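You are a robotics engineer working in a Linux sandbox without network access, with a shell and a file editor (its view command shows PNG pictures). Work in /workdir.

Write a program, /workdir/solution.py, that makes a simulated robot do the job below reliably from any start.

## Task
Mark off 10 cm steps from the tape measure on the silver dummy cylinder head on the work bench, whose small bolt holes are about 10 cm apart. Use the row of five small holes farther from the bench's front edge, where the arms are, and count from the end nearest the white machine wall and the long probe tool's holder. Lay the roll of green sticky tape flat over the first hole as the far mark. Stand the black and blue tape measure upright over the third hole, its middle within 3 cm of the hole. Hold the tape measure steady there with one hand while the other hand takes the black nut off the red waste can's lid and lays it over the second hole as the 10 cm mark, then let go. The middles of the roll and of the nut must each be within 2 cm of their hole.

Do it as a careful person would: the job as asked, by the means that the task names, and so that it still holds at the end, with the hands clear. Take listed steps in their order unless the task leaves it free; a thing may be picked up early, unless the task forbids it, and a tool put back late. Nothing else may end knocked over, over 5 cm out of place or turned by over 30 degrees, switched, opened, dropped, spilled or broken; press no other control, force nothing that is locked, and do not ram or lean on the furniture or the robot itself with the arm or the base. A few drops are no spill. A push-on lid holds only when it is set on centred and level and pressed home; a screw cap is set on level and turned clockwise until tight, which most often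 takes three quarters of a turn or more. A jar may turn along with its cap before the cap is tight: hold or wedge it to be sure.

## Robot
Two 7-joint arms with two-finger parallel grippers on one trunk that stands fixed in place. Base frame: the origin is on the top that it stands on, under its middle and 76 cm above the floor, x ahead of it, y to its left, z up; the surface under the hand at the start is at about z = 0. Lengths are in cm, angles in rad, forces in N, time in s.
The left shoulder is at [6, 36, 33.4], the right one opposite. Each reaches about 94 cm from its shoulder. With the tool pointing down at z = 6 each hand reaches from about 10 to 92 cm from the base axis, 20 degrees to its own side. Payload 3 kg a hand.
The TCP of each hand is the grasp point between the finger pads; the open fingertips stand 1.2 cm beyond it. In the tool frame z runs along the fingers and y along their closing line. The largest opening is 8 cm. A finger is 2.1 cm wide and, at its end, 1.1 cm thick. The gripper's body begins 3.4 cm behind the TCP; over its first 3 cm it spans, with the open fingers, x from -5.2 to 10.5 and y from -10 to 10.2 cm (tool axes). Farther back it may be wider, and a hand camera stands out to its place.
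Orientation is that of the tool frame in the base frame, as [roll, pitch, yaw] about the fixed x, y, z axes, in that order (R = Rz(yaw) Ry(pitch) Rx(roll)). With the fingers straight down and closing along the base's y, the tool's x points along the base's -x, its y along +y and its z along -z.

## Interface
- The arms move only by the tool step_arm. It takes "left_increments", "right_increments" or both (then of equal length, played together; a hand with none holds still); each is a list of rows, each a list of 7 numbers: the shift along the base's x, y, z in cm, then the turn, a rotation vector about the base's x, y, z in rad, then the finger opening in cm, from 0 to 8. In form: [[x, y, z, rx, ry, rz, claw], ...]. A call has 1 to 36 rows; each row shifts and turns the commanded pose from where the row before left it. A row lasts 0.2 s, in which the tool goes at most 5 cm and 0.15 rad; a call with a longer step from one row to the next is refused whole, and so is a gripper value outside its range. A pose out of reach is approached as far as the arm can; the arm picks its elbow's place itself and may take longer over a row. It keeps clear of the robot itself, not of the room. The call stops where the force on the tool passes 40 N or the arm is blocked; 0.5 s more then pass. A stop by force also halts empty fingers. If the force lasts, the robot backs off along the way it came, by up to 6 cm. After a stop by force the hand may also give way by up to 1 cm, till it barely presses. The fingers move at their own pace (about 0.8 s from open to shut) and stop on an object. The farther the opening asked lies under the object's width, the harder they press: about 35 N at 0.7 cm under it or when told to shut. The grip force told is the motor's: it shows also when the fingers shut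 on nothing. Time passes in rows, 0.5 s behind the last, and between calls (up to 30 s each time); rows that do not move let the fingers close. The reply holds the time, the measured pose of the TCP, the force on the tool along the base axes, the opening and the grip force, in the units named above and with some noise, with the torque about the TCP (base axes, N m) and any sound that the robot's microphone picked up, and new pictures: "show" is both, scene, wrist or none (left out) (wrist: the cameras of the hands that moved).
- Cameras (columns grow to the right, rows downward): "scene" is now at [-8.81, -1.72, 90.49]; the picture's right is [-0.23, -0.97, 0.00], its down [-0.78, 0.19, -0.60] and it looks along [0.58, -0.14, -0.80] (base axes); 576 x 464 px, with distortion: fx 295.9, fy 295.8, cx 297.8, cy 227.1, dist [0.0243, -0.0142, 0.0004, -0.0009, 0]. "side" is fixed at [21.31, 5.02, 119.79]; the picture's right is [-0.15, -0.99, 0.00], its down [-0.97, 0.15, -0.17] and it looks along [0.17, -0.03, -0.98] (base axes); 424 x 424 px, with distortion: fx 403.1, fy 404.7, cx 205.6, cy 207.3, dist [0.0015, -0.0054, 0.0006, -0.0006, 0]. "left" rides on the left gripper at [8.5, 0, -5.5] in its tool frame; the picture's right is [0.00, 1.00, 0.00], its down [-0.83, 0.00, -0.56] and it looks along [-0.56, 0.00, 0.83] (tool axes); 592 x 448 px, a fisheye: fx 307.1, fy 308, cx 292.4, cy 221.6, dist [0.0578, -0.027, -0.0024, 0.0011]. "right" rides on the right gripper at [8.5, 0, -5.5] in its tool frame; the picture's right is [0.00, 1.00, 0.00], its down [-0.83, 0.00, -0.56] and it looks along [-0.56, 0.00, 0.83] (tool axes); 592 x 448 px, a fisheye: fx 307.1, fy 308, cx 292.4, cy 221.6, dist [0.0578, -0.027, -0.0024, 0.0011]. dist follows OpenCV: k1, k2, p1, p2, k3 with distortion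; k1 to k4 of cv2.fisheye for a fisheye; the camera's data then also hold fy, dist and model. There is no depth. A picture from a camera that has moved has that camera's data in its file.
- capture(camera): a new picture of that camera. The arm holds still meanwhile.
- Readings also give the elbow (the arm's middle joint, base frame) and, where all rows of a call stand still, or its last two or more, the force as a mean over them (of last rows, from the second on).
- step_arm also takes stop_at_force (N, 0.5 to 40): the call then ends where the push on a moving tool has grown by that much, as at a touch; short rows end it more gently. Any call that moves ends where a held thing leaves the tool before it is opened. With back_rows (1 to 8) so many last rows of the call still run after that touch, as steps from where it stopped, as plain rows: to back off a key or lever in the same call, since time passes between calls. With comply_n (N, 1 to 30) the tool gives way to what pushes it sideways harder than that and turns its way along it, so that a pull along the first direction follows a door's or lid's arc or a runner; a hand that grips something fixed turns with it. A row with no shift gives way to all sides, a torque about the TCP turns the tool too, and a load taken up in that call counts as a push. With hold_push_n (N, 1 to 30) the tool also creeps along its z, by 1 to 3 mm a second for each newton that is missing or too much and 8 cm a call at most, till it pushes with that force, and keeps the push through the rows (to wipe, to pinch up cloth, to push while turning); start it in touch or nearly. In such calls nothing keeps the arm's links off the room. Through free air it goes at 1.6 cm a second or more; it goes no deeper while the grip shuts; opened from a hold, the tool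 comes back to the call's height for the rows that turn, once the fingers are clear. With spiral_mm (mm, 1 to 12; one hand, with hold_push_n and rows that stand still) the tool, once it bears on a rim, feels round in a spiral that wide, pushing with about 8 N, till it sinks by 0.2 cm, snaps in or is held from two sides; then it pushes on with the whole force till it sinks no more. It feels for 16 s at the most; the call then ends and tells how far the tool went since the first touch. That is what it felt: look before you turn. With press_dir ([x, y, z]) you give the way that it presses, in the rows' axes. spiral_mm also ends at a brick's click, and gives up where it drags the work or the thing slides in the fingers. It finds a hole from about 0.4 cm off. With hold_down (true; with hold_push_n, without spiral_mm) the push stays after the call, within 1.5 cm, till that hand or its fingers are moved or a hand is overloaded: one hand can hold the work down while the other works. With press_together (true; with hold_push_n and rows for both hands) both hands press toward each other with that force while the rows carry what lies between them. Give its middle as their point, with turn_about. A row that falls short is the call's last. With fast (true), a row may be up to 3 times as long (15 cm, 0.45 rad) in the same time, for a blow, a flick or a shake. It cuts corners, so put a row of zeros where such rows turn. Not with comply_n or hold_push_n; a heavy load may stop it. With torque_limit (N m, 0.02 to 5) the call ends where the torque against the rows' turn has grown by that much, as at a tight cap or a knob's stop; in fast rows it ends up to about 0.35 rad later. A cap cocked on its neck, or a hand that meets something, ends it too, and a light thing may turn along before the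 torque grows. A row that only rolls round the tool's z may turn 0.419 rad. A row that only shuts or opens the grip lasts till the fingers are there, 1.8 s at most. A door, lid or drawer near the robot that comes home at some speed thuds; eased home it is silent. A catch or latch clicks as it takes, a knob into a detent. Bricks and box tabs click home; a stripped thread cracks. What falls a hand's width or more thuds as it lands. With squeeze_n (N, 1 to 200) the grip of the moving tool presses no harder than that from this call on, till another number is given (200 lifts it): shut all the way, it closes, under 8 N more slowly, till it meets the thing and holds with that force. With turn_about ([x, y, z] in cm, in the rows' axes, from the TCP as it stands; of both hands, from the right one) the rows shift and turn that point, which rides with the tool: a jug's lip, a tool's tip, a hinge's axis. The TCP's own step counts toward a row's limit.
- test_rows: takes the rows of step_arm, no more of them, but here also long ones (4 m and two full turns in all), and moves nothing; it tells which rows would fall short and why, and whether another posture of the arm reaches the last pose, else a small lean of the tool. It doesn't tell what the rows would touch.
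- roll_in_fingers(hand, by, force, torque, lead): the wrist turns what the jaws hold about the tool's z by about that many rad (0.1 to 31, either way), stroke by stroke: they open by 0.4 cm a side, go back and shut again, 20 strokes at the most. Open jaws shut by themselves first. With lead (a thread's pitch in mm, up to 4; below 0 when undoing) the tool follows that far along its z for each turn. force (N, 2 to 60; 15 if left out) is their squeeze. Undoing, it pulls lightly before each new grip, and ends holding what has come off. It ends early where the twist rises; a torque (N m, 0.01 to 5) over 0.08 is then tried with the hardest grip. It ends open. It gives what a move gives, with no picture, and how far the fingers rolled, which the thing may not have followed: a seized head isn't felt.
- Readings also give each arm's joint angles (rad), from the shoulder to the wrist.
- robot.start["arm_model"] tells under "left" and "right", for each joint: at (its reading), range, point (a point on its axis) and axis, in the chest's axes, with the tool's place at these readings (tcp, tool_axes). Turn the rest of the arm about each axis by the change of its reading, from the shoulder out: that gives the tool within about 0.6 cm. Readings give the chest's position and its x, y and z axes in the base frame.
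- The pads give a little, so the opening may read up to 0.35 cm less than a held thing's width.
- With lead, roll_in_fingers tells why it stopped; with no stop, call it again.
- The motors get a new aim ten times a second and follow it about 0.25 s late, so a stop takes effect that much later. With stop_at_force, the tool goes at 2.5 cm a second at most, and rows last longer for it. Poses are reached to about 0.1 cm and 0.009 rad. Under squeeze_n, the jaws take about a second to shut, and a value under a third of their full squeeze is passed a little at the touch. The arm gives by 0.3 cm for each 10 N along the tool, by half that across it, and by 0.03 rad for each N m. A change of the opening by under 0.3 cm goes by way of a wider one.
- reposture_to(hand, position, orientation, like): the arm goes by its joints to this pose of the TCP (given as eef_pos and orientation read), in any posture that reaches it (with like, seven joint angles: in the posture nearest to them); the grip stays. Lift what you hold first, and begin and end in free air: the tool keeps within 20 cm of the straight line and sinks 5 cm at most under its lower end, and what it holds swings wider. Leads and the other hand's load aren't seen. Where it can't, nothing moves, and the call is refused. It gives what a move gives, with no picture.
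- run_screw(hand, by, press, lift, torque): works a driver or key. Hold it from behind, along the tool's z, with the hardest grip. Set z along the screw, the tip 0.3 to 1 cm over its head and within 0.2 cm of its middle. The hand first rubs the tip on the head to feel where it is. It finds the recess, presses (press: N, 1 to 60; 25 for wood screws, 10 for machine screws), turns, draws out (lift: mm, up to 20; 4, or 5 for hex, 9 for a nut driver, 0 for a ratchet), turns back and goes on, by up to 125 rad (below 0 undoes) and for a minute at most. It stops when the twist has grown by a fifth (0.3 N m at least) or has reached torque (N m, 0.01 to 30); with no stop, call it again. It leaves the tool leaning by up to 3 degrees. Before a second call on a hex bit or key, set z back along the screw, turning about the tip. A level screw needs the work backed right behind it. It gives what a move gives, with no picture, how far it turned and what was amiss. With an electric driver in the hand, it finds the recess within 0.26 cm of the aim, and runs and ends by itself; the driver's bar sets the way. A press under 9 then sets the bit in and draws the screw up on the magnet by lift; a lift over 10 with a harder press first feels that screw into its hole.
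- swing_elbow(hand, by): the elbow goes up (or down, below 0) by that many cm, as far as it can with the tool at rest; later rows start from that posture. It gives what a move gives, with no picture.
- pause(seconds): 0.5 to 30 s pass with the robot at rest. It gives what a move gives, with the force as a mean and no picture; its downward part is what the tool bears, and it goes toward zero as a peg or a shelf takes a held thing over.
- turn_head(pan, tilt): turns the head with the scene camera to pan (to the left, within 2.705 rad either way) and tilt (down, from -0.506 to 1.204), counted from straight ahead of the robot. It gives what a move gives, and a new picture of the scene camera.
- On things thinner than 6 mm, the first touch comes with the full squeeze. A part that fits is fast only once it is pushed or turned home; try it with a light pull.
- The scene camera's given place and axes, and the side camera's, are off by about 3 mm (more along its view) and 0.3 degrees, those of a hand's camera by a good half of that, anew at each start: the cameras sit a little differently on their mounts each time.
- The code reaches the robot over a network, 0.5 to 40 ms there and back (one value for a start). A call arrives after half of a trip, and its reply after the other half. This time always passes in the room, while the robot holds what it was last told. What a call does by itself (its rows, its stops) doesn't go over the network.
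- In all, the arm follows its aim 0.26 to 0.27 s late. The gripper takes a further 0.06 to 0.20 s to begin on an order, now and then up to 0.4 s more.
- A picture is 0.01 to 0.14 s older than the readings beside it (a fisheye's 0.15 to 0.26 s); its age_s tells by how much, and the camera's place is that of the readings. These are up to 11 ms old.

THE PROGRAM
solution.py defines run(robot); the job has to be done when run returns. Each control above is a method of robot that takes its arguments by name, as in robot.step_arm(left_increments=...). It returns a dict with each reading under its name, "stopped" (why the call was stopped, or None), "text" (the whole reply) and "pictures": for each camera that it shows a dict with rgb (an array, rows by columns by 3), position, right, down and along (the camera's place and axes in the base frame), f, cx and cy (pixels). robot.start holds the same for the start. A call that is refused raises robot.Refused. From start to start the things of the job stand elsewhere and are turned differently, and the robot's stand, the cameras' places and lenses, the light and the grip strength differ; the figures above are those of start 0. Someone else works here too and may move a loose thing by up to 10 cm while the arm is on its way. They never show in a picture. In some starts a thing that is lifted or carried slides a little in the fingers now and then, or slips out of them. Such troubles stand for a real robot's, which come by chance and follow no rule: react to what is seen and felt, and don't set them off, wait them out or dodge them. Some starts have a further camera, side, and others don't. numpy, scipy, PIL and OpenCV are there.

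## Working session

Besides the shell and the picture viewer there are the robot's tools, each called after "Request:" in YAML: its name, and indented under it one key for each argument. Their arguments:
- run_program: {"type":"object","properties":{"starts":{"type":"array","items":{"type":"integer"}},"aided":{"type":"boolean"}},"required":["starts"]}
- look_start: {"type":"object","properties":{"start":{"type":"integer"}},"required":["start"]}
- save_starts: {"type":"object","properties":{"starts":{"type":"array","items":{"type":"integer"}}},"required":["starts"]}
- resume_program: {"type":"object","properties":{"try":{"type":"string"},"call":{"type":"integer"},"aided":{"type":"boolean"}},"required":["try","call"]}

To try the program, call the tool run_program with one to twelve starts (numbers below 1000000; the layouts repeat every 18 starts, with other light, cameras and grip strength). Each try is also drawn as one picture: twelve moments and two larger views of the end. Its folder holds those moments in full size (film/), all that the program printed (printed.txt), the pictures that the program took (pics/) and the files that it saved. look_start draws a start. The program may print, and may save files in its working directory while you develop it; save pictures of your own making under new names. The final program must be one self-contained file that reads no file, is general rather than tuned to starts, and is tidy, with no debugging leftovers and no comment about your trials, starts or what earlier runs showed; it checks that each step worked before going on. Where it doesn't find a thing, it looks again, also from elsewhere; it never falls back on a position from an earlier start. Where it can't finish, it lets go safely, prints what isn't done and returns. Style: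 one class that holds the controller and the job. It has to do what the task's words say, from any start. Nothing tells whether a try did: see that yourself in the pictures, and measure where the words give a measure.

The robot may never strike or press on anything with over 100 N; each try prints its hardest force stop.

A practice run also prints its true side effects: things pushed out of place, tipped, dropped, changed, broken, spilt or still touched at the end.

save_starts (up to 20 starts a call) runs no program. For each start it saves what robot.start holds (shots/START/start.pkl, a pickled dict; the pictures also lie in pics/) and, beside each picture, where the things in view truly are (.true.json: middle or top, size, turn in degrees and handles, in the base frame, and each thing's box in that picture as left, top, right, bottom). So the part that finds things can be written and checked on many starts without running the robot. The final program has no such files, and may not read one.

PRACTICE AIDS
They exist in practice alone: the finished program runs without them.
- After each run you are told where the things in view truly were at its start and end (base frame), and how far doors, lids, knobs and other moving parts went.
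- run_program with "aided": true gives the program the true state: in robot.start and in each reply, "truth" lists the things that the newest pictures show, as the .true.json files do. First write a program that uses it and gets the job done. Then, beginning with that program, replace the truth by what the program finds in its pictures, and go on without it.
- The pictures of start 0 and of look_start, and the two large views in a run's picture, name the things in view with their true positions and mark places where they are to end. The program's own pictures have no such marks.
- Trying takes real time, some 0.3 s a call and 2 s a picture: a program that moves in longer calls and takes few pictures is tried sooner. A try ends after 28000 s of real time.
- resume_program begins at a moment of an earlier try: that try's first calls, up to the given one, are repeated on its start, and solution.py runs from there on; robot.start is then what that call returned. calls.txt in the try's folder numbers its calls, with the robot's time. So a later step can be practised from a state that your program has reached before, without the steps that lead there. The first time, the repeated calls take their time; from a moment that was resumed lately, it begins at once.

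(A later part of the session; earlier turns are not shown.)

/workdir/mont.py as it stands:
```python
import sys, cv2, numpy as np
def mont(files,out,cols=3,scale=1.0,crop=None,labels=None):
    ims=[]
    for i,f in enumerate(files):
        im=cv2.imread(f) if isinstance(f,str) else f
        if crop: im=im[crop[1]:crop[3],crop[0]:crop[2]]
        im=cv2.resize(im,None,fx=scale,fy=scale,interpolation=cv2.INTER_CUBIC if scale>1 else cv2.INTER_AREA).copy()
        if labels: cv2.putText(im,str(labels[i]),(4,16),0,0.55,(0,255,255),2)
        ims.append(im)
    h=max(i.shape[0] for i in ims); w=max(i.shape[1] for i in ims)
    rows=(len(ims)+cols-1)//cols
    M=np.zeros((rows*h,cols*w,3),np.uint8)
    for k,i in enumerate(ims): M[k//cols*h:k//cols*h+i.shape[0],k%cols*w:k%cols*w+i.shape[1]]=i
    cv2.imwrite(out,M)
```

Request:
run_program:
  starts: [52,53,54,55,56,57,58,59]
  aided: true

```text
start 52: the program ran to its end; ended at 953 s after 240 calls; force stops 0; side effects: none; picture: runs/018_start52/film.png
truly, at the start (base frame, cm): insulating tape middle [58.6, 12.2, 1.0], turned 118.0 degrees; dummy head on the bench middle [33.0, -26.7, 8.3], turned -90.0 degrees; tape measure middle [58.1, -22.6, 3.3], turned -90.0 degrees; black nut middle [48.1, 33.7, 26.4], turned -65.0 degrees; waste can lid middle [47.0, 35.0, 27.5], turned to -0.0 degrees (shut 0.0, open 98.0); probe tool zero button middle [21.8, 10.3, 25.6], slid to -0.0 (shut 0.0, open 0.4); probe tool slide switch middle [21.8, 14.7, 25.6], slid to 0.0 (shut 0.0, open 1.2); red waste can middle [47.0, 35.5, 13.7], turned -90.0 degrees; multi-probe tool middle [23.1, 23.5, 21.4], turned -90.0 degrees; steel oil pot middle [40.0, 6.3, 3.0], turned -90.0 degrees
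truly, at the end (base frame, cm): insulating tape middle [37.7, -6.5, 12.4], turned 130.0 degrees; dummy head on the bench middle [33.0, -26.7, 8.3], turned -90.0 degrees; tape measure middle [37.6, -25.6, 14.7], turned -90.0 degrees; black nut middle [37.5, -15.9, 11.8], turned -29.0 degrees; waste can lid middle [47.0, 35.0, 27.5], turned to -0.0 degrees (shut 0.0, open 98.0); probe tool slide switch middle [21.8, 14.7, 25.6], slid to 0.0 (shut 0.0, open 1.2); probe tool zero button middle [21.8, 10.3, 25.6], slid to -0.0 (shut 0.0, open 0.4); multi-probe tool middle [23.1, 23.5, 21.4], turned -90.0 degrees; red waste can middle [47.0, 35.5, 13.7], turned -90.0 degrees; fourth probe middle [22.0, 13.9, 8.5], slid to -0.0 (shut 0.0, open 1.4); third probe middle [22.0, 23.5, 8.5], slid to -0.0 (shut 0.0, open 1.4); head bolt middle [40.0, -56.8, 7.7], turned 2.0 degrees; head bolt middle [35.0, -56.8, 7.7], turned -21.0 degrees; fifth probe middle [22.0, 4.3, 8.5], slid to -0.0 (shut 0.0, open 1.4); sponge middle [35.0, 16.3, 1.6]; steel oil pot middle [40.0, 6.3, 3.0], turned -90.0 degrees
truly, parts that move: waste can lid turns from 0 (shut) to 98 (open) degrees: -0 at the start, -0 to -0 on the way, -0 at the end; probe tool zero button slides from 0 (shut) to 4 (open) mm: -0 at the start, -0 to -0 on the way, -0 at the end; probe tool slide switch slides from 0 (shut) to 12 (open) mm: 0 at the start, 0 to 0 on the way, 0 at the end; fourth probe slides from 0 (shut) to 14 (open) mm: -0 at the start, -0 to -0 on the way, -0 at the end; third probe slides from 0 (shut) to 14 (open) mm: -0 at the start, -0 to -0 on the way, -0 at the end; fifth probe slides from 0 (shut) to 14 (open) mm: -0 at the start, -0 to -0 on the way, -0 at the end; second probe slides from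 0 (shut) to 14 (open) mm: -0 at the start, -0 to -0 on the way, -0 at the end; left seat foot slides from 0 (shut) to 3 (open) mm: -0 at the start, -0 to -0 on the way, -0 at the end
Trying again: the roll slipped out of the right hand.
Trying again: the tape measure slipped out of the right hand.
Trying again: the tape measure slipped out of the right hand.
Trying again: the left arm stopped in row 2 (left hand): the arm was blocked (forearm on something outside); the commanded pose is now the measured one.
NIR left
NIR left
Trying again: the nut slipped out of the left hand.
Trying again: the nut slipped out of the left hand.
Done: the roll, the nut and the tape measure mark the first three holes.
END t 953.4 cpu 515 hole1 [37.7, -6.5, 11.4]

start 53: the program ran to its end; ended at 714 s after 176 calls; force stops 0; side effects: none; picture: runs/018_start53/film.png
truly, at the start (base frame, cm): insulating tape middle [45.6, 11.2, 1.0], turned 170.0 degrees; dummy head on the bench middle [33.0, -31.7, 8.3], turned -90.0 degrees; tape measure middle [60.8, -44.4, 3.3], turned -90.0 degrees; black nut middle [48.1, 28.4, 26.4], turned -65.0 degrees; waste can lid middle [47.0, 29.7, 27.5], turned to -0.0 degrees (shut 0.0, open 98.0); probe tool zero button middle [21.8, 5.3, 25.6], slid to -0.0 (shut 0.0, open 0.4); probe tool slide switch middle [21.8, 9.7, 25.6], slid to 0.0 (shut 0.0, open 1.2); multi-probe tool middle [23.1, 18.5, 21.4], turned -90.0 degrees; right seat foot middle [22.0, 4.1, 13.0], slid to -0.0 (shut 0.0, open 0.3); setting bar middle [50.0, -31.0, 0.8], turned -89.0 degrees; steel oil pot middle [40.0, 1.0, 3.0], turned -90.0 degrees; red waste can middle [47.0, 30.2, 13.7], turned -90.0 degrees; fifth probe middle [22.0,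 -0.7, 8.5], slid to -0.0 (shut 0.0, open 1.4); head bolt middle [40.0, -61.8, 7.7], turned 2.0 degrees; fourth probe middle [22.0, 8.9, 8.5], slid to -0.0 (shut 0.0, open 1.4); sponge middle [35.0, 11.0, 1.6]
truly, at the end (base frame, cm): insulating tape middle [37.7, -11.3, 12.4], turned 155.0 degrees; dummy head on the bench middle [33.0, -31.7, 8.3], turned -90.0 degrees; tape measure middle [37.4, -30.3, 14.7], turned -89.0 degrees; black nut middle [37.9, -21.2, 11.8], turned 89.0 degrees; waste can lid middle [47.0, 29.7, 27.5], turned to -0.0 degrees (shut 0.0, open 98.0); probe tool slide switch middle [21.8, 9.7, 25.6], slid to 0.0 (shut 0.0, open 1.2); probe tool zero button middle [21.8, 5.3, 25.6], slid to -0.0 (shut 0.0, open 0.4); multi-probe tool middle [23.1, 18.5, 21.4], turned -90.0 degrees; red waste can middle [47.0, 30.2, 13.7], turned -90.0 degrees; third probe middle [22.0, 18.5, 8.5], slid to -0.0 (shut 0.0, open 1.4); fourth probe middle [22.0, 8.9, 8.5], slid to -0.0 (shut 0.0, open 1.4); second probe middle [22.0, 28.1, 8.5], slid to -0.0 (shut 0.0, open 1.4); sponge middle [35.0, 11.0, 1.6]; setting bar middle [50.0, -31.0, 0.8], turned -89.0 degrees; fifth probe middle [22.0, -0.7, 8.5], slid to -0.0 (shut 0.0, open 1.4); head bolt middle [40.0, -61.8, 7.7], turned 2.0 degrees
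truly, parts that move: waste can lid turns from 0 (shut) to 98 (open) degrees: -0 at the start, -0 to -0 on the way, -0 at the end; probe tool zero button slides from 0 (shut) to 4 (open) mm: -0 at the start, -0 to -0 on the way, -0 at the end; probe tool slide switch slides from 0 (shut) to 12 (open) mm: 0 at the start, 0 to 0 on the way, 0 at the end; right seat foot slides from 0 (shut) to 3 (open) mm: -0 at the start, -0 to -0 on the way, -0 at the end; fifth probe slides from 0 (shut) to 14 (open) mm: -0 at the start, -0 to -0 on the way, -0 at the end; fourth probe slides from 0 (shut) to 14 (open) mm: -0 at the start, -0 to -0 on the way, -0 at the end; left seat foot slides from 0 (shut) to 3 (open) mm: -0 at the start, -0 to -0 on the way, -0 at the end; third probe slides from 0 (shut) to 14 (open) mm: -0 at the start, -0 to -0 on the way, -0 at the end
Trying again: the roll is no longer where it was.
Trying again: the roll slipped out of the right hand.
Trying again: the tape measure slipped out of the right hand.
Trying again: the nut slipped out of the left hand.
Done: the roll, the nut and the tape measure mark the first three holes.
END t 713.8 cpu 375 hole1 [37.8, -11.3, 11.4]

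start 54: the program ran to its end; ended at 1175 s after 277 calls; force stops 0; side effects: insulating tape was dropped, not set down; lid nut was dropped, not set down; picture: runs/018_start54/film.png
truly, at the start (base frame, cm): insulating tape middle [46.1, 14.3, 1.0], turned -45.0 degrees; dummy head on the bench middle [33.0, -31.7, 8.3], turned -90.0 degrees; tape measure middle [55.8, -15.9, 3.3], turned -90.0 degrees; black nut middle [46.1, 31.4, 26.4], turned -65.0 degrees; waste can lid middle [45.0, 32.7, 27.5], turned to -0.0 degrees (shut 0.0, open 98.0); probe tool slide switch middle [21.8, 9.7, 25.6], slid to 0.0 (shut 0.0, open 1.2); probe tool zero button middle [21.8, 5.3, 25.6], slid to -0.0 (shut 0.0, open 0.4); multi-probe tool middle [23.1, 18.5, 21.4], turned -90.0 degrees; red waste can middle [45.0, 33.2, 13.7], turned -90.0 degrees; right seat foot middle [22.0, 4.1, 13.0], slid to -0.0 (shut 0.0, open 0.3); steel oil pot middle [38.0, 4.0, 3.0], turned -90.0 degrees; fourth probe middle [22.0, 8.9, 8.5], slid to -0.0 (shut 0.0, open 1.4); third probe middle [22.0, 18.5, 8.5], slid to -0.0 (shut 0.0, open 1.4); fifth probe middle [22.0, -0.7, 8.5], slid to -0.0 (shut 0.0, open 1.4); sponge middle [33.0, 14.0, 1.6]
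truly, at the end (base frame, cm): insulating tape middle [37.8, -11.4, 12.4], turned -104.0 degrees; dummy head on the bench middle [33.0, -31.7, 8.3], turned -90.0 degrees; tape measure middle [38.3, -30.5, 14.7], turned 89.0 degrees; black nut middle [37.9, -21.1, 11.8], turned -30.0 degrees; waste can lid middle [45.0, 32.7, 27.5], turned to -0.0 degrees (shut 0.0, open 98.0); probe tool slide switch middle [21.8, 9.7, 25.6], slid to 0.0 (shut 0.0, open 1.2); probe tool zero button middle [21.8, 5.3, 25.6], slid to -0.0 (shut 0.0, open 0.4); multi-probe tool middle [23.1, 18.5, 21.4], turned -90.0 degrees; red waste can middle [45.0, 33.2, 13.7], turned -90.0 degrees; third probe middle [22.0, 18.5, 8.5], slid to -0.0 (shut 0.0, open 1.4); fourth probe middle [22.0, 8.9, 8.5], slid to -0.0 (shut 0.0, open 1.4); second probe middle [22.0, 28.1, 8.5], slid to -0.0 (shut 0.0, open 1.4); sponge middle [33.0, 14.0, 1.6]; setting bar middle [48.0, -28.0, 0.8], turned -89.0 degrees; steel oil pot middle [38.0, 4.0, 3.0], turned -90.0 degrees; fifth probe middle [22.0, -0.7, 8.5], slid to -0.0 (shut 0.0, open 1.4)
truly, parts that move: waste can lid turns from 0 (shut) to 98 (open) degrees: -0 at the start, -0 to -0 on the way, -0 at the end; probe tool slide switch slides from 0 (shut) to 12 (open) mm: 0 at the start, 0 to 0 on the way, 0 at the end; probe tool zero button slides from 0 (shut) to 4 (open) mm: -0 at the start, -0 to -0 on the way, -0 at the end; right seat foot slides from 0 (shut) to 3 (open) mm: -0 at the start, -0 to -0 on the way, -0 at the end; fourth probe slides from 0 (shut) to 14 (open) mm: -0 at the start, -0 to -0 on the way, -0 at the end; third probe slides from 0 (shut) to 14 (open) mm: -0 at the start, -0 to -0 on the way, -0 at the end; fifth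 probe slides from 0 (shut) to 14 (open) mm: -0 at the start, -0 to -0 on the way, -0 at the end; left seat foot slides from 0 (shut) to 3 (open) mm: -0 at the start, -0 to -0 on the way, -0 at the end
Trying again: the roll slipped out of the right hand.
Trying again: the tape measure slipped out of the right hand.
Trying again: the tape measure slipped out of the right hand.
Trying again: the tape measure slipped out of the right hand.
Trying again: the nut slipped out of the left hand.
Trying again: the nut is no longer where it was.
Trying again: the left hand has no room at the nut.
Trying again: the nut slipped out of the right hand.
Done: the roll, the nut and the tape measure mark the first three holes.
END t 1174.6 cpu 627 hole1 [38.0, -11.4, 11.4]

start 55: the program ran to its end; ended at 241 s after 64 calls; force stops 0; side effects: insulating tape was dropped, not set down; picture: runs/018_start55/film.png
truly, at the start (base frame, cm): insulating tape middle [59.4, -1.2, 1.0], turned 159.0 degrees; dummy head on the bench middle [33.0, -31.7, 8.3], turned -90.0 degrees; tape measure middle [58.9, -19.3, 3.3], turned -90.0 degrees; black nut middle [48.1, 28.5, 26.4], turned -65.0 degrees; waste can lid middle [47.0, 29.8, 27.5], turned to -0.0 degrees (shut 0.0, open 98.0); probe tool slide switch middle [21.8, 9.7, 25.6], slid to 0.0 (shut 0.0, open 1.2); probe tool zero button middle [21.8, 5.3, 25.6], slid to -0.0 (shut 0.0, open 0.4); multi-probe tool middle [23.1, 18.5, 21.4], turned -90.0 degrees; red waste can middle [47.0, 30.3, 13.7], turned -90.0 degrees; right seat foot middle [22.0, 4.1, 13.0], slid to -0.0 (shut 0.0, open 0.3); steel oil pot middle [40.0, 1.1, 3.0], turned -90.0 degrees; head bolt middle [40.0, -61.8, 7.7], turned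 2.0 degrees; fourth probe middle [22.0, 8.9, 8.5], slid to -0.0 (shut 0.0, open 1.4)
truly, at the end (base frame, cm): insulating tape middle [45.7, -2.7, 1.0], turned 163.0 degrees; dummy head on the bench middle [33.0, -31.7, 8.3], turned -90.0 degrees; tape measure middle [58.9, -19.3, 3.3], turned -90.0 degrees; black nut middle [48.1, 28.5, 26.4], turned -65.0 degrees; waste can lid middle [47.0, 29.8, 27.5], turned to -0.0 degrees (shut 0.0, open 98.0); probe tool slide switch middle [21.8, 9.7, 25.6], slid to 0.0 (shut 0.0, open 1.2); probe tool zero button middle [21.8, 5.3, 25.6], slid to -0.0 (shut 0.0, open 0.4); multi-probe tool middle [23.1, 18.5, 21.4], turned -90.0 degrees; red waste can middle [47.0, 30.3, 13.7], turned -90.0 degrees; right seat foot middle [22.0, 4.1, 13.0], slid to -0.0 (shut 0.0, open 0.3); third probe middle [22.0, 18.5, 8.5], slid to -0.0 (shut 0.0, open 1.4); fourth probe middle [22.0, 8.9, 8.5], slid to -0.0 (shut 0.0, open 1.4); second probe middle [22.0, 28.1, 8.5], slid to -0.0 (shut 0.0, open 1.4); sponge middle [35.0, 11.1, 1.6]; setting bar middle [50.0, -30.9, 0.8], turned -89.0 degrees; fifth probe middle [22.0, -0.7, 8.5], slid to -0.0 (shut 0.0, open 1.4)
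truly, parts that move: waste can lid turns from 0 (shut) to 98 (open) degrees: -0 at the start, -0 to -0 on the way, -0 at the end; probe tool slide switch slides from 0 (shut) to 12 (open) mm: 0 at the start, 0 to 0 on the way, 0 at the end; probe tool zero button slides from 0 (shut) to 4 (open) mm: -0 at the start, -0 to -0 on the way, -0 at the end; right seat foot slides from 0 (shut) to 3 (open) mm: -0 at the start, -0 to -0 on the way, -0 at the end; fourth probe slides from 0 (shut) to 14 (open) mm: -0 at the start, -0 to -0 on the way, -0 at the end; left seat foot slides from 0 (shut) to 3 (open) mm: -0 at the start, -0 to -0 on the way, -0 at the end; third probe slides from 0 (shut) to 14 (open) mm: -0 at the start, -0 to -0 on the way, -0 at the end; second probe slides from 0 (shut) to 14 (open) mm: -0 at the start, -0 to -0 on the way, -0 at the end
Trying again: the roll slipped out of the right hand.
Trying again: there is no room for a hand at the roll.
Trying again: there is no room for a hand at the roll.
Trying again: there is no room for a hand at the roll.
Trying again: there is no room for a hand at the roll.
Trying again: there is no room for a hand at the roll.
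Trying again: there is no room for a hand at the roll.
Trying again: there is no room for a hand at the roll.
Trying again: there is no room for a hand at the roll.
Trying again: there is no room for a hand at the roll.
Giving up: too many tries have failed.
Not done: the roll isn't seen over hole 1.
Not done: the tape measure isn't seen over hole 3.
Not done: the nut isn't seen over hole 2.
END t 241.2 cpu 150 hole1 [37.8, -11.6, 11.4]

start 56: the program ran to its end; ended at 677 s after 172 calls; force stops 0; side effects: none; picture: runs/018_start56/film.png
truly, at the start (base frame, cm): insulating tape middle [58.5, 20.6, 1.0], turned -125.0 degrees; dummy head on the bench middle [33.0, -21.7, 8.3], turned -90.0 degrees; tape measure middle [59.7, -29.4, 3.3], turned -90.0 degrees; black nut middle [46.2, 41.4, 26.4], turned -65.0 degrees; waste can lid middle [45.1, 42.7, 27.5], turned to -0.0 degrees (shut 0.0, open 98.0); probe tool slide switch middle [21.8, 19.7, 25.6], slid to 0.0 (shut 0.0, open 1.2); probe tool zero button middle [21.8, 15.3, 25.6], slid to -0.0 (shut 0.0, open 0.4); multi-probe tool middle [23.1, 28.5, 21.4], turned -90.0 degrees; right seat foot middle [22.0, 14.1, 13.0], slid to -0.0 (shut 0.0, open 0.3); red waste can middle [45.1, 43.2, 13.7], turned -90.0 degrees
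truly, at the end (base frame, cm): insulating tape middle [37.7, -1.6, 12.4], turned -111.0 degrees; dummy head on the bench middle [33.0, -21.7, 8.3], turned -90.0 degrees; tape measure middle [38.5, -20.8, 14.7], turned 90.0 degrees; black nut middle [37.8, -11.3, 11.8], turned 150.0 degrees; probe tool zero button middle [21.8, 15.3, 25.6], slid to -0.0 (shut 0.0, open 0.4); probe tool slide switch middle [21.8, 19.7, 25.6], slid to 0.0 (shut 0.0, open 1.2); waste can lid middle [45.1, 42.7, 27.5], turned to -0.0 degrees (shut 0.0, open 98.0); multi-probe tool middle [23.1, 28.5, 21.4], turned -90.0 degrees; head bolt middle [40.0, -51.8, 7.7], turned 2.0 degrees; head bolt middle [35.0, -51.8, 7.7], turned -21.0 degrees; head bolt middle [30.0, -51.8, 7.7], turned -44.0 degrees; fourth probe middle [22.0, 18.9, 8.5], slid to -0.0 (shut 0.0, open 1.4); steel oil pot middle [38.1, 14.0, 3.0], turned -90.0 degrees; head bolt middle [25.0, -51.8, 7.7], turned -67.0 degrees; third probe middle [22.0, 28.5, 8.5], slid to -0.0 (shut 0.0, open 1.4); red waste can middle [45.1, 43.2, 13.7], turned -90.0 degrees
truly, parts that move: waste can lid turns from 0 (shut) to 98 (open) degrees: -0 at the start, -0 to -0 on the way, -0 at the end; probe tool slide switch slides from 0 (shut) to 12 (open) mm: 0 at the start, 0 to 0 on the way, 0 at the end; probe tool zero button slides from 0 (shut) to 4 (open) mm: -0 at the start, -0 to -0 on the way, -0 at the end; right seat foot slides from 0 (shut) to 3 (open) mm: -0 at the start, -0 to -0 on the way, -0 at the end; fourth probe slides from 0 (shut) to 14 (open) mm: -0 at the start, -0 to -0 on the way, -0 at the end; fifth probe slides from 0 (shut) to 14 (open) mm: -0 at the start, -0 to -0 on the way, -0 at the end; third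 probe slides from 0 (shut) to 14 (open) mm: -0 at the start, -0 to -0 on the way, -0 at the end; left seat foot slides from 0 (shut) to 3 (open) mm: -0 at the start, -0 to -0 on the way, -0 at the end
Trying again: the roll slipped out of the right hand.
Trying again: the tape measure slipped out of the right hand.
Trying again: the nut slipped out of the left hand.
Trying again: the fingers missed the nut.
Done: the roll, the nut and the tape measure mark the first three holes.
END t 676.6 cpu 343 hole1 [37.8, -1.6, 11.4]

start 57: the program ran to its end; ended at 633 s after 165 calls; force stops 0; side effects: none; picture: runs/018_start57/film.png
truly, at the start (base frame, cm): insulating tape middle [55.2, 19.6, 1.0], turned 176.0 degrees; dummy head on the bench middle [33.0, -26.7, 8.3], turned -90.0 degrees; tape measure middle [55.2, -19.2, 3.3], turned -90.0 degrees; black nut middle [48.1, 35.0, 26.4], turned -65.0 degrees; waste can lid middle [47.0, 36.3, 27.5], turned to -0.0 degrees (shut 0.0, open 98.0); probe tool zero button middle [21.8, 10.3, 25.6], slid to -0.0 (shut 0.0, open 0.4); probe tool slide switch middle [21.8, 14.7, 25.6], slid to 0.0 (shut 0.0, open 1.2); multi-probe tool middle [23.1, 23.5, 21.4], turned -90.0 degrees; right seat foot middle [22.0, 9.1, 13.0], slid to -0.0 (shut 0.0, open 0.3); red waste can middle [47.0, 36.8, 13.7], turned -90.0 degrees; steel oil pot middle [40.0, 7.6, 3.0], turned -90.0 degrees; fourth probe middle [22.0, 13.9, 8.5], slid to -0.0 (shut 0.0, open 1.4); sponge middle [35.0, 17.6, 1.6]; fifth probe middle [22.0, 4.3, 8.5], slid to -0.0 (shut 0.0, open 1.4); setting bar middle [50.0, -24.4, 0.8], turned -89.0 degrees; third probe middle [22.0, 23.5, 8.5], slid to -0.0 (shut 0.0, open 1.4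)
truly, at the end (base frame, cm): insulating tape middle [38.0, -6.5, 12.4], turned 169.0 degrees; dummy head on the bench middle [33.0, -26.7, 8.3], turned -90.0 degrees; tape measure middle [37.7, -25.7, 14.7], turned -90.0 degrees; black nut middle [37.8, -16.0, 11.8], turned -151.0 degrees; probe tool slide switch middle [21.8, 14.7, 25.6], slid to 0.0 (shut 0.0, open 1.2); waste can lid middle [47.0, 36.3, 27.5], turned to -0.0 degrees (shut 0.0, open 98.0); probe tool zero button middle [21.8, 10.3, 25.6], slid to -0.0 (shut 0.0, open 0.4); multi-probe tool middle [23.1, 23.5, 21.4], turned -90.0 degrees; red waste can middle [47.0, 36.8, 13.7], turned -90.0 degrees; fourth probe middle [22.0, 13.9, 8.5], slid to -0.0 (shut 0.0, open 1.4); third probe middle [22.0, 23.5, 8.5], slid to -0.0 (shut 0.0, open 1.4); head bolt middle [40.0, -56.8, 7.7], turned 2.0 degrees; head bolt middle [35.0, -56.8, 7.7], turned -21.0 degrees; fifth probe middle [22.0, 4.3, 8.5], slid to -0.0 (shut 0.0, open 1.4); steel oil pot middle [40.0, 7.6, 3.0], turned -90.0 degrees; sponge middle [35.0, 17.6, 1.6]
truly, parts that move: waste can lid turns from 0 (shut) to 98 (open) degrees: -0 at the start, -0 to -0 on the way, -0 at the end; probe tool zero button slides from 0 (shut) to 4 (open) mm: -0 at the start, -0 to -0 on the way, -0 at the end; probe tool slide switch slides from 0 (shut) to 12 (open) mm: 0 at the start, 0 to 0 on the way, 0 at the end; right seat foot slides from 0 (shut) to 3 (open) mm: -0 at the start, -0 to -0 on the way, -0 at the end; fourth probe slides from 0 (shut) to 14 (open) mm: -0 at the start, -0 to -0 on the way, -0 at the end; fifth probe slides from 0 (shut) to 14 (open) mm: -0 at the start, -0 to -0 on the way, -0 at the end; third probe slides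 from 0 (shut) to 14 (open) mm: -0 at the start, -0 to -0 on the way, -0 at the end; left seat foot slides from 0 (shut) to 3 (open) mm: -0 at the start, -0 to -0 on the way, -0 at the end
NIR right
Trying again: the roll slipped out of the right hand.
Trying again: the tape measure slipped out of the right hand.
Trying again: the nut slipped out of the left hand.
Done: the roll, the nut and the tape measure mark the first three holes.
END t 632.9 cpu 337 hole1 [37.8, -6.5, 11.4]

start 58: the program ran to its end; ended at 221 s after 60 calls; force stops 0; side effects: insulating tape was dropped, not set down; picture: runs/018_start58/film.png
truly, at the start (base frame, cm): insulating tape middle [58.9, 10.0, 1.0], turned 79.0 degrees; dummy head on the bench middle [33.0, -21.7, 8.3], turned -90.0 degrees; tape measure middle [59.4, -12.9, 3.3], turned -90.0 degrees; black nut middle [48.1, 39.6, 26.4], turned -65.0 degrees; probe tool zero button middle [21.8, 15.3, 25.6], slid to -0.0 (shut 0.0, open 0.4); probe tool slide switch middle [21.8, 19.7, 25.6], slid to 0.0 (shut 0.0, open 1.2); waste can lid middle [47.0, 40.9, 27.5], turned to -0.0 degrees (shut 0.0, open 98.0); multi-probe tool middle [23.1, 28.5, 21.4], turned -90.0 degrees; right seat foot middle [22.0, 14.1, 13.0], slid to -0.0 (shut 0.0, open 0.3)
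truly, at the end (base frame, cm): insulating tape middle [44.3, 6.7, 1.0], turned 90.0 degrees; dummy head on the bench middle [33.0, -21.7, 8.3], turned -90.0 degrees; tape measure middle [59.4, -12.9, 3.3], turned -90.0 degrees; black nut middle [48.1, 39.6, 26.4], turned -65.0 degrees; waste can lid middle [47.0, 40.9, 27.5], turned to -0.0 degrees (shut 0.0, open 98.0); probe tool slide switch middle [21.8, 19.7, 25.6], slid to 0.0 (shut 0.0, open 1.2); probe tool zero button middle [21.8, 15.3, 25.6], slid to -0.0 (shut 0.0, open 0.4); head bolt middle [40.0, -51.8, 7.7], turned 2.0 degrees; head bolt middle [35.0, -51.8, 7.7], turned -21.0 degrees; head bolt middle [30.0, -51.8, 7.7], turned -44.0 degrees; multi-probe tool middle [23.1, 28.5, 21.4], turned -90.0 degrees; head bolt middle [25.0, -51.8, 7.7], turned -67.0 degrees; red-marked reject bolt middle [25.0, -56.2, 7.7], turned 48.0 degrees; head bolt middle [20.0, -51.8, 7.7], turned -90.0 degrees; setting bar middle [50.0, -19.8, 0.8], turned -89.0 degrees; silver nut middle [57.0, -42.8, 0.8], turned -90.0 degrees
truly, parts that move: probe tool zero button slides from 0 (shut) to 4 (open) mm: -0 at the start, -0 to -0 on the way, -0 at the end; probe tool slide switch slides from 0 (shut) to 12 (open) mm: 0 at the start, 0 to 0 on the way, 0 at the end; waste can lid turns from 0 (shut) to 98 (open) degrees: -0 at the start, -0 to -0 on the way, -0 at the end; right seat foot slides from 0 (shut) to 3 (open) mm: -0 at the start, -0 to -0 on the way, -0 at the end; fourth probe slides from 0 (shut) to 14 (open) mm: -0 at the start, -0 to -0 on the way, -0 at the end; fifth probe slides from 0 (shut) to 14 (open) mm: -0 at the start, -0 to -0 on the way, -0 at the end; third probe slides from 0 (shut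) to 14 (open) mm: -0 at the start, -0 to -0 on the way, -0 at the end; left seat foot slides from 0 (shut) to 3 (open) mm: -0 at the start, -0 to -0 on the way, -0 at the end
Trying again: the roll slipped out of the right hand.
Trying again: there is no room for a hand at the roll.
Trying again: there is no room for a hand at the roll.
Trying again: there is no room for a hand at the roll.
Trying again: there is no room for a hand at the roll.
Trying again: there is no room for a hand at the roll.
Trying again: there is no room for a hand at the roll.
Trying again: there is no room for a hand at the roll.
Trying again: there is no room for a hand at the roll.
Trying again: there is no room for a hand at the roll.
Giving up: too many tries have failed.
Not done: the roll isn't seen over hole 1.
Not done: the tape measure isn't seen over hole 3.
Not done: the nut isn't seen over hole 2.
END t 220.8 cpu 138 hole1 [37.4, -1.5, 11.4]

start 59: the program ran to its end; ended at 649 s after 171 calls; force stops 0; side effects: none; picture: runs/018_start59/film.png
truly, at the start (base frame, cm): insulating tape middle [49.9, 15.2, 1.0], turned 120.0 degrees; dummy head on the bench middle [33.0, -26.7, 8.3], turned -90.0 degrees; tape measure middle [60.5, -13.4, 3.3], turned -90.0 degrees; black nut middle [48.1, 33.0, 26.4], turned -65.0 degrees; waste can lid middle [47.0, 34.3, 27.5], turned to -0.0 degrees (shut 0.0, open 98.0); probe tool slide switch middle [21.8, 14.7, 25.6], slid to 0.0 (shut 0.0, open 1.2); probe tool zero button middle [21.8, 10.3, 25.6], slid to -0.0 (shut 0.0, open 0.4); multi-probe tool middle [23.1, 23.5, 21.4], turned -90.0 degrees; red waste can middle [47.0, 34.8, 13.7], turned -90.0 degrees; right seat foot middle [22.0, 9.1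, 13.0], slid to -0.0 (shut 0.0, open 0.3); fourth probe middle [22.0, 13.9, 8.5], slid to -0.0 (shut 0.0, open 1.4); third probe middle [22.0, 23.5, 8.5], slid to -0.0 (shut 0.0, open 1.4); steel oil pot middle [40.0, 5.6, 3.0], turned -90.0 degrees; sponge middle [35.0, 15.6, 1.6]; setting bar middle [50.0, -26.4, 0.8], turned -89.0 degrees; left seat foot middle [22.0, 37.9, 13.0], slid to -0.0 (shut 0.0, open 0.3)
truly, at the end (base frame, cm): insulating tape middle [37.4, -6.7, 12.4], turned 100.0 degrees; dummy head on the bench middle [33.0, -26.7, 8.3], turned -90.0 degrees; tape measure middle [38.0, -25.9, 14.7], turned -89.0 degrees; black nut middle [37.9, -16.6, 11.8], turned -30.0 degrees; waste can lid middle [47.0, 34.3, 27.5], turned to -0.0 degrees (shut 0.0, open 98.0); probe tool slide switch middle [21.8, 14.7, 25.6], slid to 0.0 (shut 0.0, open 1.2); probe tool zero button middle [21.8, 10.3, 25.6], slid to -0.0 (shut 0.0, open 0.4); multi-probe tool middle [23.1, 23.5, 21.4], turned -90.0 degrees; red waste can middle [47.0, 34.8, 13.7], turned -90.0 degrees; fourth probe middle [22.0, 13.9, 8.5], slid to -0.0 (shut 0.0, open 1.4); third probe middle [22.0, 23.5, 8.5], slid to -0.0 (shut 0.0, open 1.4); head bolt middle [40.0, -56.8, 7.7], turned 2.0 degrees; head bolt middle [35.0, -56.8, 7.7], turned -21.0 degrees; fifth probe middle [22.0, 4.3, 8.5], slid to -0.0 (shut 0.0, open 1.4); sponge middle [35.0, 15.6, 1.6]; steel oil pot middle [40.0, 5.6, 3.0], turned -90.0 degrees
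truly, parts that move: waste can lid turns from 0 (shut) to 98 (open) degrees: -0 at the start, -0 to -0 on the way, -0 at the end; probe tool slide switch slides from 0 (shut) to 12 (open) mm: 0 at the start, 0 to 0 on the way, 0 at the end; probe tool zero button slides from 0 (shut) to 4 (open) mm: -0 at the start, -0 to -0 on the way, -0 at the end; right seat foot slides from 0 (shut) to 3 (open) mm: -0 at the start, -0 to -0 on the way, -0 at the end; fourth probe slides from 0 (shut) to 14 (open) mm: -0 at the start, -0 to -0 on the way, -0 at the end; third probe slides from 0 (shut) to 14 (open) mm: -0 at the start, -0 to -0 on the way, -0 at the end; left seat foot slides from 0 (shut) to 3 (open) mm: -0 at the start, -0 to -0 on the way, -0 at the end; fifth probe slides from 0 (shut) to 14 (open) mm: -0 at the start, -0 to -0 on the way, -0 at the end
Trying again: the roll slipped out of the right hand.
Trying again: the tape measure slipped out of the right hand.
Trying again: the nut slipped out of the left hand.
Trying again: the nut is no longer where it was.
Done: the roll, the nut and the tape measure mark the first three holes.
END t 648.8 cpu 330 hole1 [37.9, -6.6, 11.4]
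```

```bash
cd /workdir; grep -n "blocked" -B12 -A14 runs/018_start52/log.txt | cut -c1-330 | head -60
```

```text
97-  t355.0 right [47.05, -23.95, 4.96, -1.06, -44.92, -0.63] w7.99 F[0.5, -0.3, -0.4] M[0.0, -0.02, 0.01] q [-0.1, 0.6, 0.3, 2.0, 0.0, 1.3, 0.3]  
98-  t356.9 right [47.06, -23.95, 4.97, -1.15, -44.81, -0.55] w7.18 F[-0.2, 0.1, 0.4] M[0.0, 0.01, 0.02] q [-0.1, 0.6, 0.3, 2.0, 0.0, 1.3, 0.3]  
99- choose right tape measure [37.57, -25.56, 13.65, -0.32, -20.15, -0.0] [[47.0, -24.0, 7.0, -1.0], [50.0, -25.0, 12.0, 4.0], [49.0, -25.0, 16.0, 1.0], [44.0, -24.0, 16.0, 3.0], [39.0, -26.0, 16.0, 1.0], [38.0, -26.0, 16.0, -0.0]]
100-  t381.1 right [37.4, -25.69, 16.22, -0.09, -20.0, 0.19] w7.18 F[1.2, 0.0, -3.0] M[-0.01, -0.01, 0.05] q [-0.1, -0.2, 0.3, 2.7, 0.2, 0.9, 0.1]  
101-  t383.1 right [37.56, -25.51, 14.58, -0.09, -20.0, 0.19] w7.2 F[-0.3, -0.2, -2.4] M[0.01, 0.0, 0.0] q [-0.1, -0.1, 0.4, 2.7, 0.2, 0.9, 0.1]  
102-  t384.1 right [37.57, -25.5, 14.59, 0.02, -20.0, 0.19] w7.19 F[-0.6, 0.4, -2.5] M[-0.03, 0.01, -0.03] q [-0.1, -0.1, 0.4, 2.7, 0.2, 0.9, 0.1] stopped in row 2 (right hand): the force on the tool changed by as much as was asked; the commanded pose now l 
103-  t385.4 right [37.57, -25.5, 14.59, 0.02, -20.0, 0.19] w7.99 F[-0.1, -0.1, -0.8] M[0.0, 0.01, -0.01] q [-0.1, -0.1, 0.4, 2.7, 0.2, 0.9, 0.1]  
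104-  t388.6 right [40.64, -25.52, 23.03, -0.09, -20.0, 0.19] w7.99 F[-0.9, -0.8, 0.7] M[0.01, 0.03, 0.01] q [-0.1, -0.2, 0.3, 2.5, 0.2, 1.2, 0.1]  
105- find#17 tape measure 0.81/0.00 [37.83, -25.56, 13.25] yaw -90 tilt 90 | err [-0.07, -0.06, 0.25] yaw -90.0 tilt 90
106-STEP call 94 t 388.6 missing ['tape measure', 'nut'] steady False cpu 232
107-  t405.4 right [41.76, -45.11, 52.16, -0.11, -9.97, 0.09] w7.99 F[-0.4, -0.1, -0.9] M[-0.03, -0.02, 0.02] q [-0.2, -0.5, -0.0, 2.0, -0.0, 1.8, -0.2]  
108- choose left tape measure [37.58, -25.56, 13.68, 0.3, 30.0, 0.0] [[42.0, 27.0, 55.0, 0.0], [40.0, 16.0, 48.0, 0.0], [38.0, 6.0, 42.0, 0.0], [37.0, -5.0, 35.0, 0.0], [35.0, -15.0, 28.0, 0.0], [33.0, -26.0, 21.0, 0.0]]
109:  t409.3 left [42.04, 26.81, 54.85, 0.21, -10.08, -0.02] w7.99 F[0.4, -0.2, 0.5] M[0.02, 0.0, -0.02] q [1.1, -0.6, -0.6, 1.9, -0.2, 1.9, 0.5] stopped in row 2 (left hand): the arm was blocked (forearm on something outside); the commanded pose is now th ['the left forearm leant on something, up to 41 N']
110:TROUBLE the left arm stopped in row 2 (left hand): the arm was blocked (forearm on something outside); the commanded pose is now the measured one
111-STEP call 98 t 409.3 missing ['tape measure', 'nut'] steady False cpu 239
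112- not in reach left hand would fall short: row 6, 7 (row 6: the arm would meet the other arm; short by 3.3 cm and 0.017 rad; another posture of the arm reaches the last pose)
113- not in reach left hand would fall short: row 5, 6, 7 (row 5: the arm would meet the other arm; short by 3.6 cm and 0.087 rad; another posture of the arm reaches the last pose)
114- choose left tape measure [37.58, -25.56, 13.68, 0.3, 30.0, 0.0] [[42.0, 27.0, 55.0, 0.0], [39.0, 22.0, 57.0, 17.0], [29.0, 8.0, 49.0, 24.0], [36.0, -7.0, 35.0, 21.0], [39.0, -25.0, 32.0, 7.0], [33.0, -26.0, 21.0, 0.0]]
115-  t490.4 left [32.97, -25.59, 21.47, 0.37, 29.91, 0.18] w7.99 F[0.1, 0.1, 0.1] M[-0.01, -0.01, 0.0] q [1.2, 0.4, 0.0, 1.8, -0.7, 0.8, 1.7]  
116-  t491.8 left [33.22, -25.64, 21.49, 0.37, 29.91, 0.18] w7.99 F[0.6, 0.1, 0.0] M[0.0, 0.02, 0.0] q [1.2, 0.4, 0.0, 1.8, -0.7, 0.8, 1.7]  
117- find#18 tape measure 0.59/0.35 [37.5, -25.36, 13.25] yaw -92 tilt 90 | err [-0.4, 0.14, 0.25] yaw -90.0 tilt 90
118-  t499.7 left [34.86, -25.22, 17.7, 0.37, 29.91, 0.18] w7.99 F[0.1, -0.4, 0.2] M[-0.01, -0.02, -0.01] q [1.2, 0.5, -0.0, 1.8, -0.7, 0.8, 1.7]  
119- find#19 tape measure 0.76/0.49 [37.34, -25.31, 13.25] yaw -92 tilt 90 | err [-0.56, 0.19, 0.25] yaw -90.0 tilt 90
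120-  t507.0 left [34.85, -25.34, 17.69, 0.37, 29.91, 0.18] w7.99 F[0.4, 0.0, 0.4] M[0.01, -0.03, -0.01] q [1.2, 0.5, -0.0, 1.8, -0.7, 0.8, 1.7]  
121-  t511.4 left [37.11, -25.42, 13.77, 0.37, 29.91, 0.18] w7.99 F[0.1, -0.5, -0.3] M[-0.01, -0.01, 0.05] q [1.2, 0.6, -0.0, 1.8, -0.8, 0.7, 1.8]  
122-  t512.7 left [37.07, -25.41, 13.78, 0.31, 29.91, 0.08] w7.15 F[0.2, 1.2, 0.3] M[0.0, 0.0, 0.04] q [1.2, 0.6, -0.0, 1.8, -0.8, 0.7, 1.8]  
123- choose left tape measure [38.08, -25.38, 15.04, 19.68, -60.09, 0.0] [[37.0, -25.0, 16.0, 0.0], [38.0, -25.0, 16.0, 1.0], [39.0, -25.0, 17.0, 8.0], [38.0, -26.0, 18.0, 16.0], [38.0, -26.0, 18.0, 19.0], [38.0, -25.0, 18.0, 20.0]]
124-  t537.7 left [38.14, -25.5, 17.6, 19.49, -60.22, 0.05] w7.15 F[1.1, 0.4, -2.6] M[-0.03, 0.01, -0.02] q [0.5, 1.0, 0.5, 1.3, 0.5, 1.4, 1.0]  
```

```bash
cd /workdir && for s in 55 58; do grep -v "^  t" runs/018_start$s/log.txt | cut -c1-260 | sed -n 1,22p; done; cat snaps.py; ls runs/018_start55/*.pkl
```

```text
 find#1 waste can 0.52/0.11 [46.95, 29.57, 14.0] yaw 0 tilt 0 | err [-0.05, -0.23, -13.5] yaw None tilt None
 find#1 oil pot 0.50/0.31 [39.88, 1.03, 3.0] yaw 0 tilt 0
 find#1 sponge 0.57/0.22 [35.23, 11.15, 1.6] yaw 98 tilt 0
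 find#1 roll 0.95/0.48 [59.24, -1.25, 0.9] yaw -10 tilt 0 | err [-0.16, -0.05, -0.1] yaw 159.0 tilt 0
 find#2 cylinder head 0.97/0.77 [37.84, -11.58, 11.4] yaw 0 tilt 0
 find#2 setting bar 0.82/0.76 [49.93, -30.96, 0.8] yaw 91 tilt 0 | err [-0.07, -0.06, 0.0] yaw -89.0 tilt 0
 find#2 tape measure 0.57/0.28 [58.88, -19.51, 3.37] yaw -91 tilt 0 | err [-0.02, -0.21, 0.07] yaw -90.0 tilt 1
 find#2 nut 0.74/0.41 [47.86, 28.31, 26.38] yaw 49 tilt 0 | err [-0.24, -0.19, -0.02] yaw -65.0 tilt 0
STEP call 8 t 9.6 missing ['roll', 'tape measure', 'nut'] steady False cpu 30
 choose right roll [58.53, -1.25, 1.67, 0.13, 15.0, 0.0] [[41.0, -34.0, 42.0, -0.0], [44.0, -27.0, 36.0, -0.0], [47.0, -21.0, 29.0, -0.0], [50.0, -14.0, 23.0, 0.0], [53.0, -8.0, 17.0, 0.0], [56.0, -1.0, 10.0, 0.0]]
 find#3 roll 1.01/0.25 [59.6, -1.3, 0.9] yaw -10 tilt 0 | err [0.2, -0.1, -0.1] yaw 159.0 tilt 0
 find#4 roll 0.78/0.35 [58.17, 4.18, 0.69] yaw 7 tilt 1 | err [0.27, -0.02, -0.31] yaw 163.0 tilt 0
 choose right roll [58.0, 4.18, 1.72, -3.17, 20.0, 0.2] [[57.0, -1.0, 10.0, 0.0], [56.0, -0.0, 10.0, -1.0], [56.0, 1.0, 10.0, -1.0], [56.0, 2.0, 10.0, -2.0], [55.0, 3.0, 10.0, -3.0], [55.0, 4.0, 10.0, -3.0]]
 find#5 roll 1.01/0.27 [58.31, 4.08, 0.69] yaw 2 tilt 1 | err [0.41, -0.12, -0.31] yaw 163.0 tilt 0
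 find#6 roll 0.99/0.34 [58.37, 4.09, 0.69] yaw -11 tilt 1 | err [0.47, -0.11, -0.31] yaw 163.0 tilt 0
 choose right roll [37.69, -11.58, 13.42, 0.09, 19.18, 0.0] [[58.0, 4.0, 4.0, -3.0], [53.0, 2.0, 12.0, -2.0], [53.0, 1.0, 13.0, -4.0], [52.0, -1.0, 15.0, -6.0], [47.0, -5.0, 19.0, 1.0], [38.0, -12.0, 16.0, 0.0]]
FUMBLE roll [48.2, -4.3, 17.7, -1.1]
TROUBLE the roll slipped out of the right hand
STEP call 31 t 126.9 missing ['roll', 'tape measure', 'nut'] steady False cpu 77
 choose right roll [44.41, -5.57, 21.24, 0.0, 6.0, 0.0] [[45.0, -6.0, 24.0, 1.0], [45.0, -6.0, 24.0, 1.0], [45.0, -6.0, 23.0, 0.0], [44.0, -6.0, 23.0, 0.0], [44.0, -6.0, 22.0, 0.0], [44.0, -6.0, 21.0, 0.0]]
 find#7 roll 0.80/0.52 [45.93, -2.9, 0.9] yaw -23 tilt 0 | err [0.23, -0.2, -0.1] yaw 163.0 tilt 0
STEP call 35 t 132.4 missing ['roll', 'tape measure', 'nut'] steady False cpu 80
 find#1 waste can 0.64/0.17 [47.09, 40.99, 14.0] yaw 0 tilt 0 | err [0.09, 0.09, -13.5] yaw None tilt None
 find#1 oil pot 0.60/0.27 [39.84, 12.23, 3.0] yaw 0 tilt 0 | err [-0.16, 0.03, 0.0] yaw -90.0 tilt 0
 find#1 sponge 0.58/0.23 [35.08, 22.16, 1.6] yaw 98 tilt 0
 find#1 roll 0.97/0.53 [58.77, 9.89, 0.9] yaw -11 tilt 0 | err [-0.13, -0.11, -0.1] yaw 79.0 tilt 0
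 find#2 cylinder head 0.96/0.74 [37.38, -1.5, 11.4] yaw -0 tilt 0
 find#2 setting bar 0.80/0.74 [49.52, -19.98, 0.8] yaw 91 tilt 0
 find#2 tape measure 0.69/0.48 [59.07, -12.97, 3.37] yaw -92 tilt 0 | err [-0.33, -0.07, 0.07] yaw -90.0 tilt 1
 find#2 nut 0.85/0.43 [47.93, 39.57, 26.38] yaw 58 tilt 0 | err [-0.17, -0.03, -0.02] yaw -65.0 tilt 0
STEP call 8 t 10.7 missing ['roll', 'tape measure', 'nut'] steady False cpu 29
 choose right roll [58.33, 9.9, 1.67, -0.61, 15.0, 0.0] [[41.0, -34.0, 42.0, -0.0], [44.0, -25.0, 36.0, -0.0], [47.0, -16.0, 29.0, -0.0], [50.0, -8.0, 23.0, -0.0], [53.0, 1.0, 17.0, -0.0], [56.0, 10.0, 10.0, -1.0]]
 find#3 roll 1.02/0.23 [58.68, 9.97, 0.9] yaw 3 tilt 0 | err [-0.22, -0.03, -0.1] yaw 79.0 tilt 0
 find#4 roll 0.93/0.30 [55.53, 14.91, 0.9] yaw -17 tilt 0 | err [-0.17, 0.01, -0.1] yaw 80.0 tilt 0
 choose right roll [55.53, 14.91, 1.5, 2.65, 0.0, 0.0] [[56.0, 10.0, 10.0, -1.0], [56.0, 10.0, 10.0, -1.0], [56.0, 12.0, 10.0, -1.0], [56.0, 13.0, 10.0, -1.0], [56.0, 15.0, 10.0, 3.0], [56.0, 15.0, 10.0, 3.0]]
 find#5 roll 1.03/0.22 [55.56, 14.85, 0.9] yaw 17 tilt 0 | err [-0.14, -0.05, -0.1] yaw 80.0 tilt 0
 find#6 roll 1.01/0.27 [55.61, 14.88, 0.9] yaw 29 tilt 0 | err [-0.09, -0.02, -0.1] yaw 80.0 tilt 0
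 choose right roll [37.31, -1.5, 12.85, -0.05, -0.11, -0.0] [[56.0, 15.0, 4.0, 3.0], [53.0, 13.0, 9.0, -7.0], [51.0, 10.0, 12.0, -10.0], [49.0, 6.0, 15.0, -6.0], [47.0, 5.0, 18.0, -0.0], [37.0, -1.0, 15.0, -0.0]]
FUMBLE roll [45.6, 4.0, 17.5, -0.2]
TROUBLE the roll slipped out of the right hand
STEP call 30 t 121.7 missing ['roll', 'tape measure', 'nut'] steady False cpu 74
 choose right roll [38.88, 1.94, 25.22, -20.0, 6.0, 0.0] [[41.0, 1.0, 22.0, -0.0], [41.0, 1.0, 23.0, -4.0], [40.0, 1.0, 24.0, -8.0], [40.0, 2.0, 24.0, -12.0], [39.0, 2.0, 25.0, -16.0], [39.0, 2.0, 25.0, -20.0]]
 find#7 roll 0.83/0.31 [43.93, 6.75, 0.9] yaw -7 tilt 0 | err [-0.37, 0.05, -0.1] yaw 90.0 tilt 0
STEP call 34 t 128.2 missing ['roll', 'tape measure', 'nut'] steady False cpu 78
import pickle,glob,numpy as np,cv2
from mont import mont
def ld(f): return pickle.load(open(f,'rb'))
def bgr(s): return np.ascontiguousarray(s['pic']['rgb'][...,::-1])
if __name__=='__main__':
    import sys
    fs=sys.argv[3:]
    mont([bgr(ld(f)) for f in fs],sys.argv[1],cols=int(sys.argv[2]),labels=[f[5:].replace('snap','').replace('.pkl','') for f in fs])
runs/018_start55/snap001.pkl
runs/018_start55/snap002.pkl
runs/018_start55/snap003.pkl
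runs/018_start55/snap004.pkl
runs/018_start55/snap005.pkl
runs/018_start55/snap006.pkl
runs/018_start55/snap007.pkl
runs/018_start55/snap008.pkl
runs/018_start55/snap009.pkl
runs/018_start55/snap010.pkl
runs/018_start55/snap011.pkl
runs/018_start55/snap012.pkl
runs/018_start55/snap013.pkl
runs/018_start55/snap014.pkl
runs/018_start55/snap015.pkl
runs/018_start55/state008.pkl
runs/018_start55/state031.pkl
runs/018_start55/state035.pkl
runs/018_start55/state036.pkl
runs/018_start55/state039.pkl
runs/018_start55/state042.pkl
runs/018_start55/state045.pkl
runs/018_start55/state048.pkl
runs/018_start55/state051.pkl
runs/018_start55/state054.pkl
runs/018_start55/state057.pkl
runs/018_start55/state060.pkl
```

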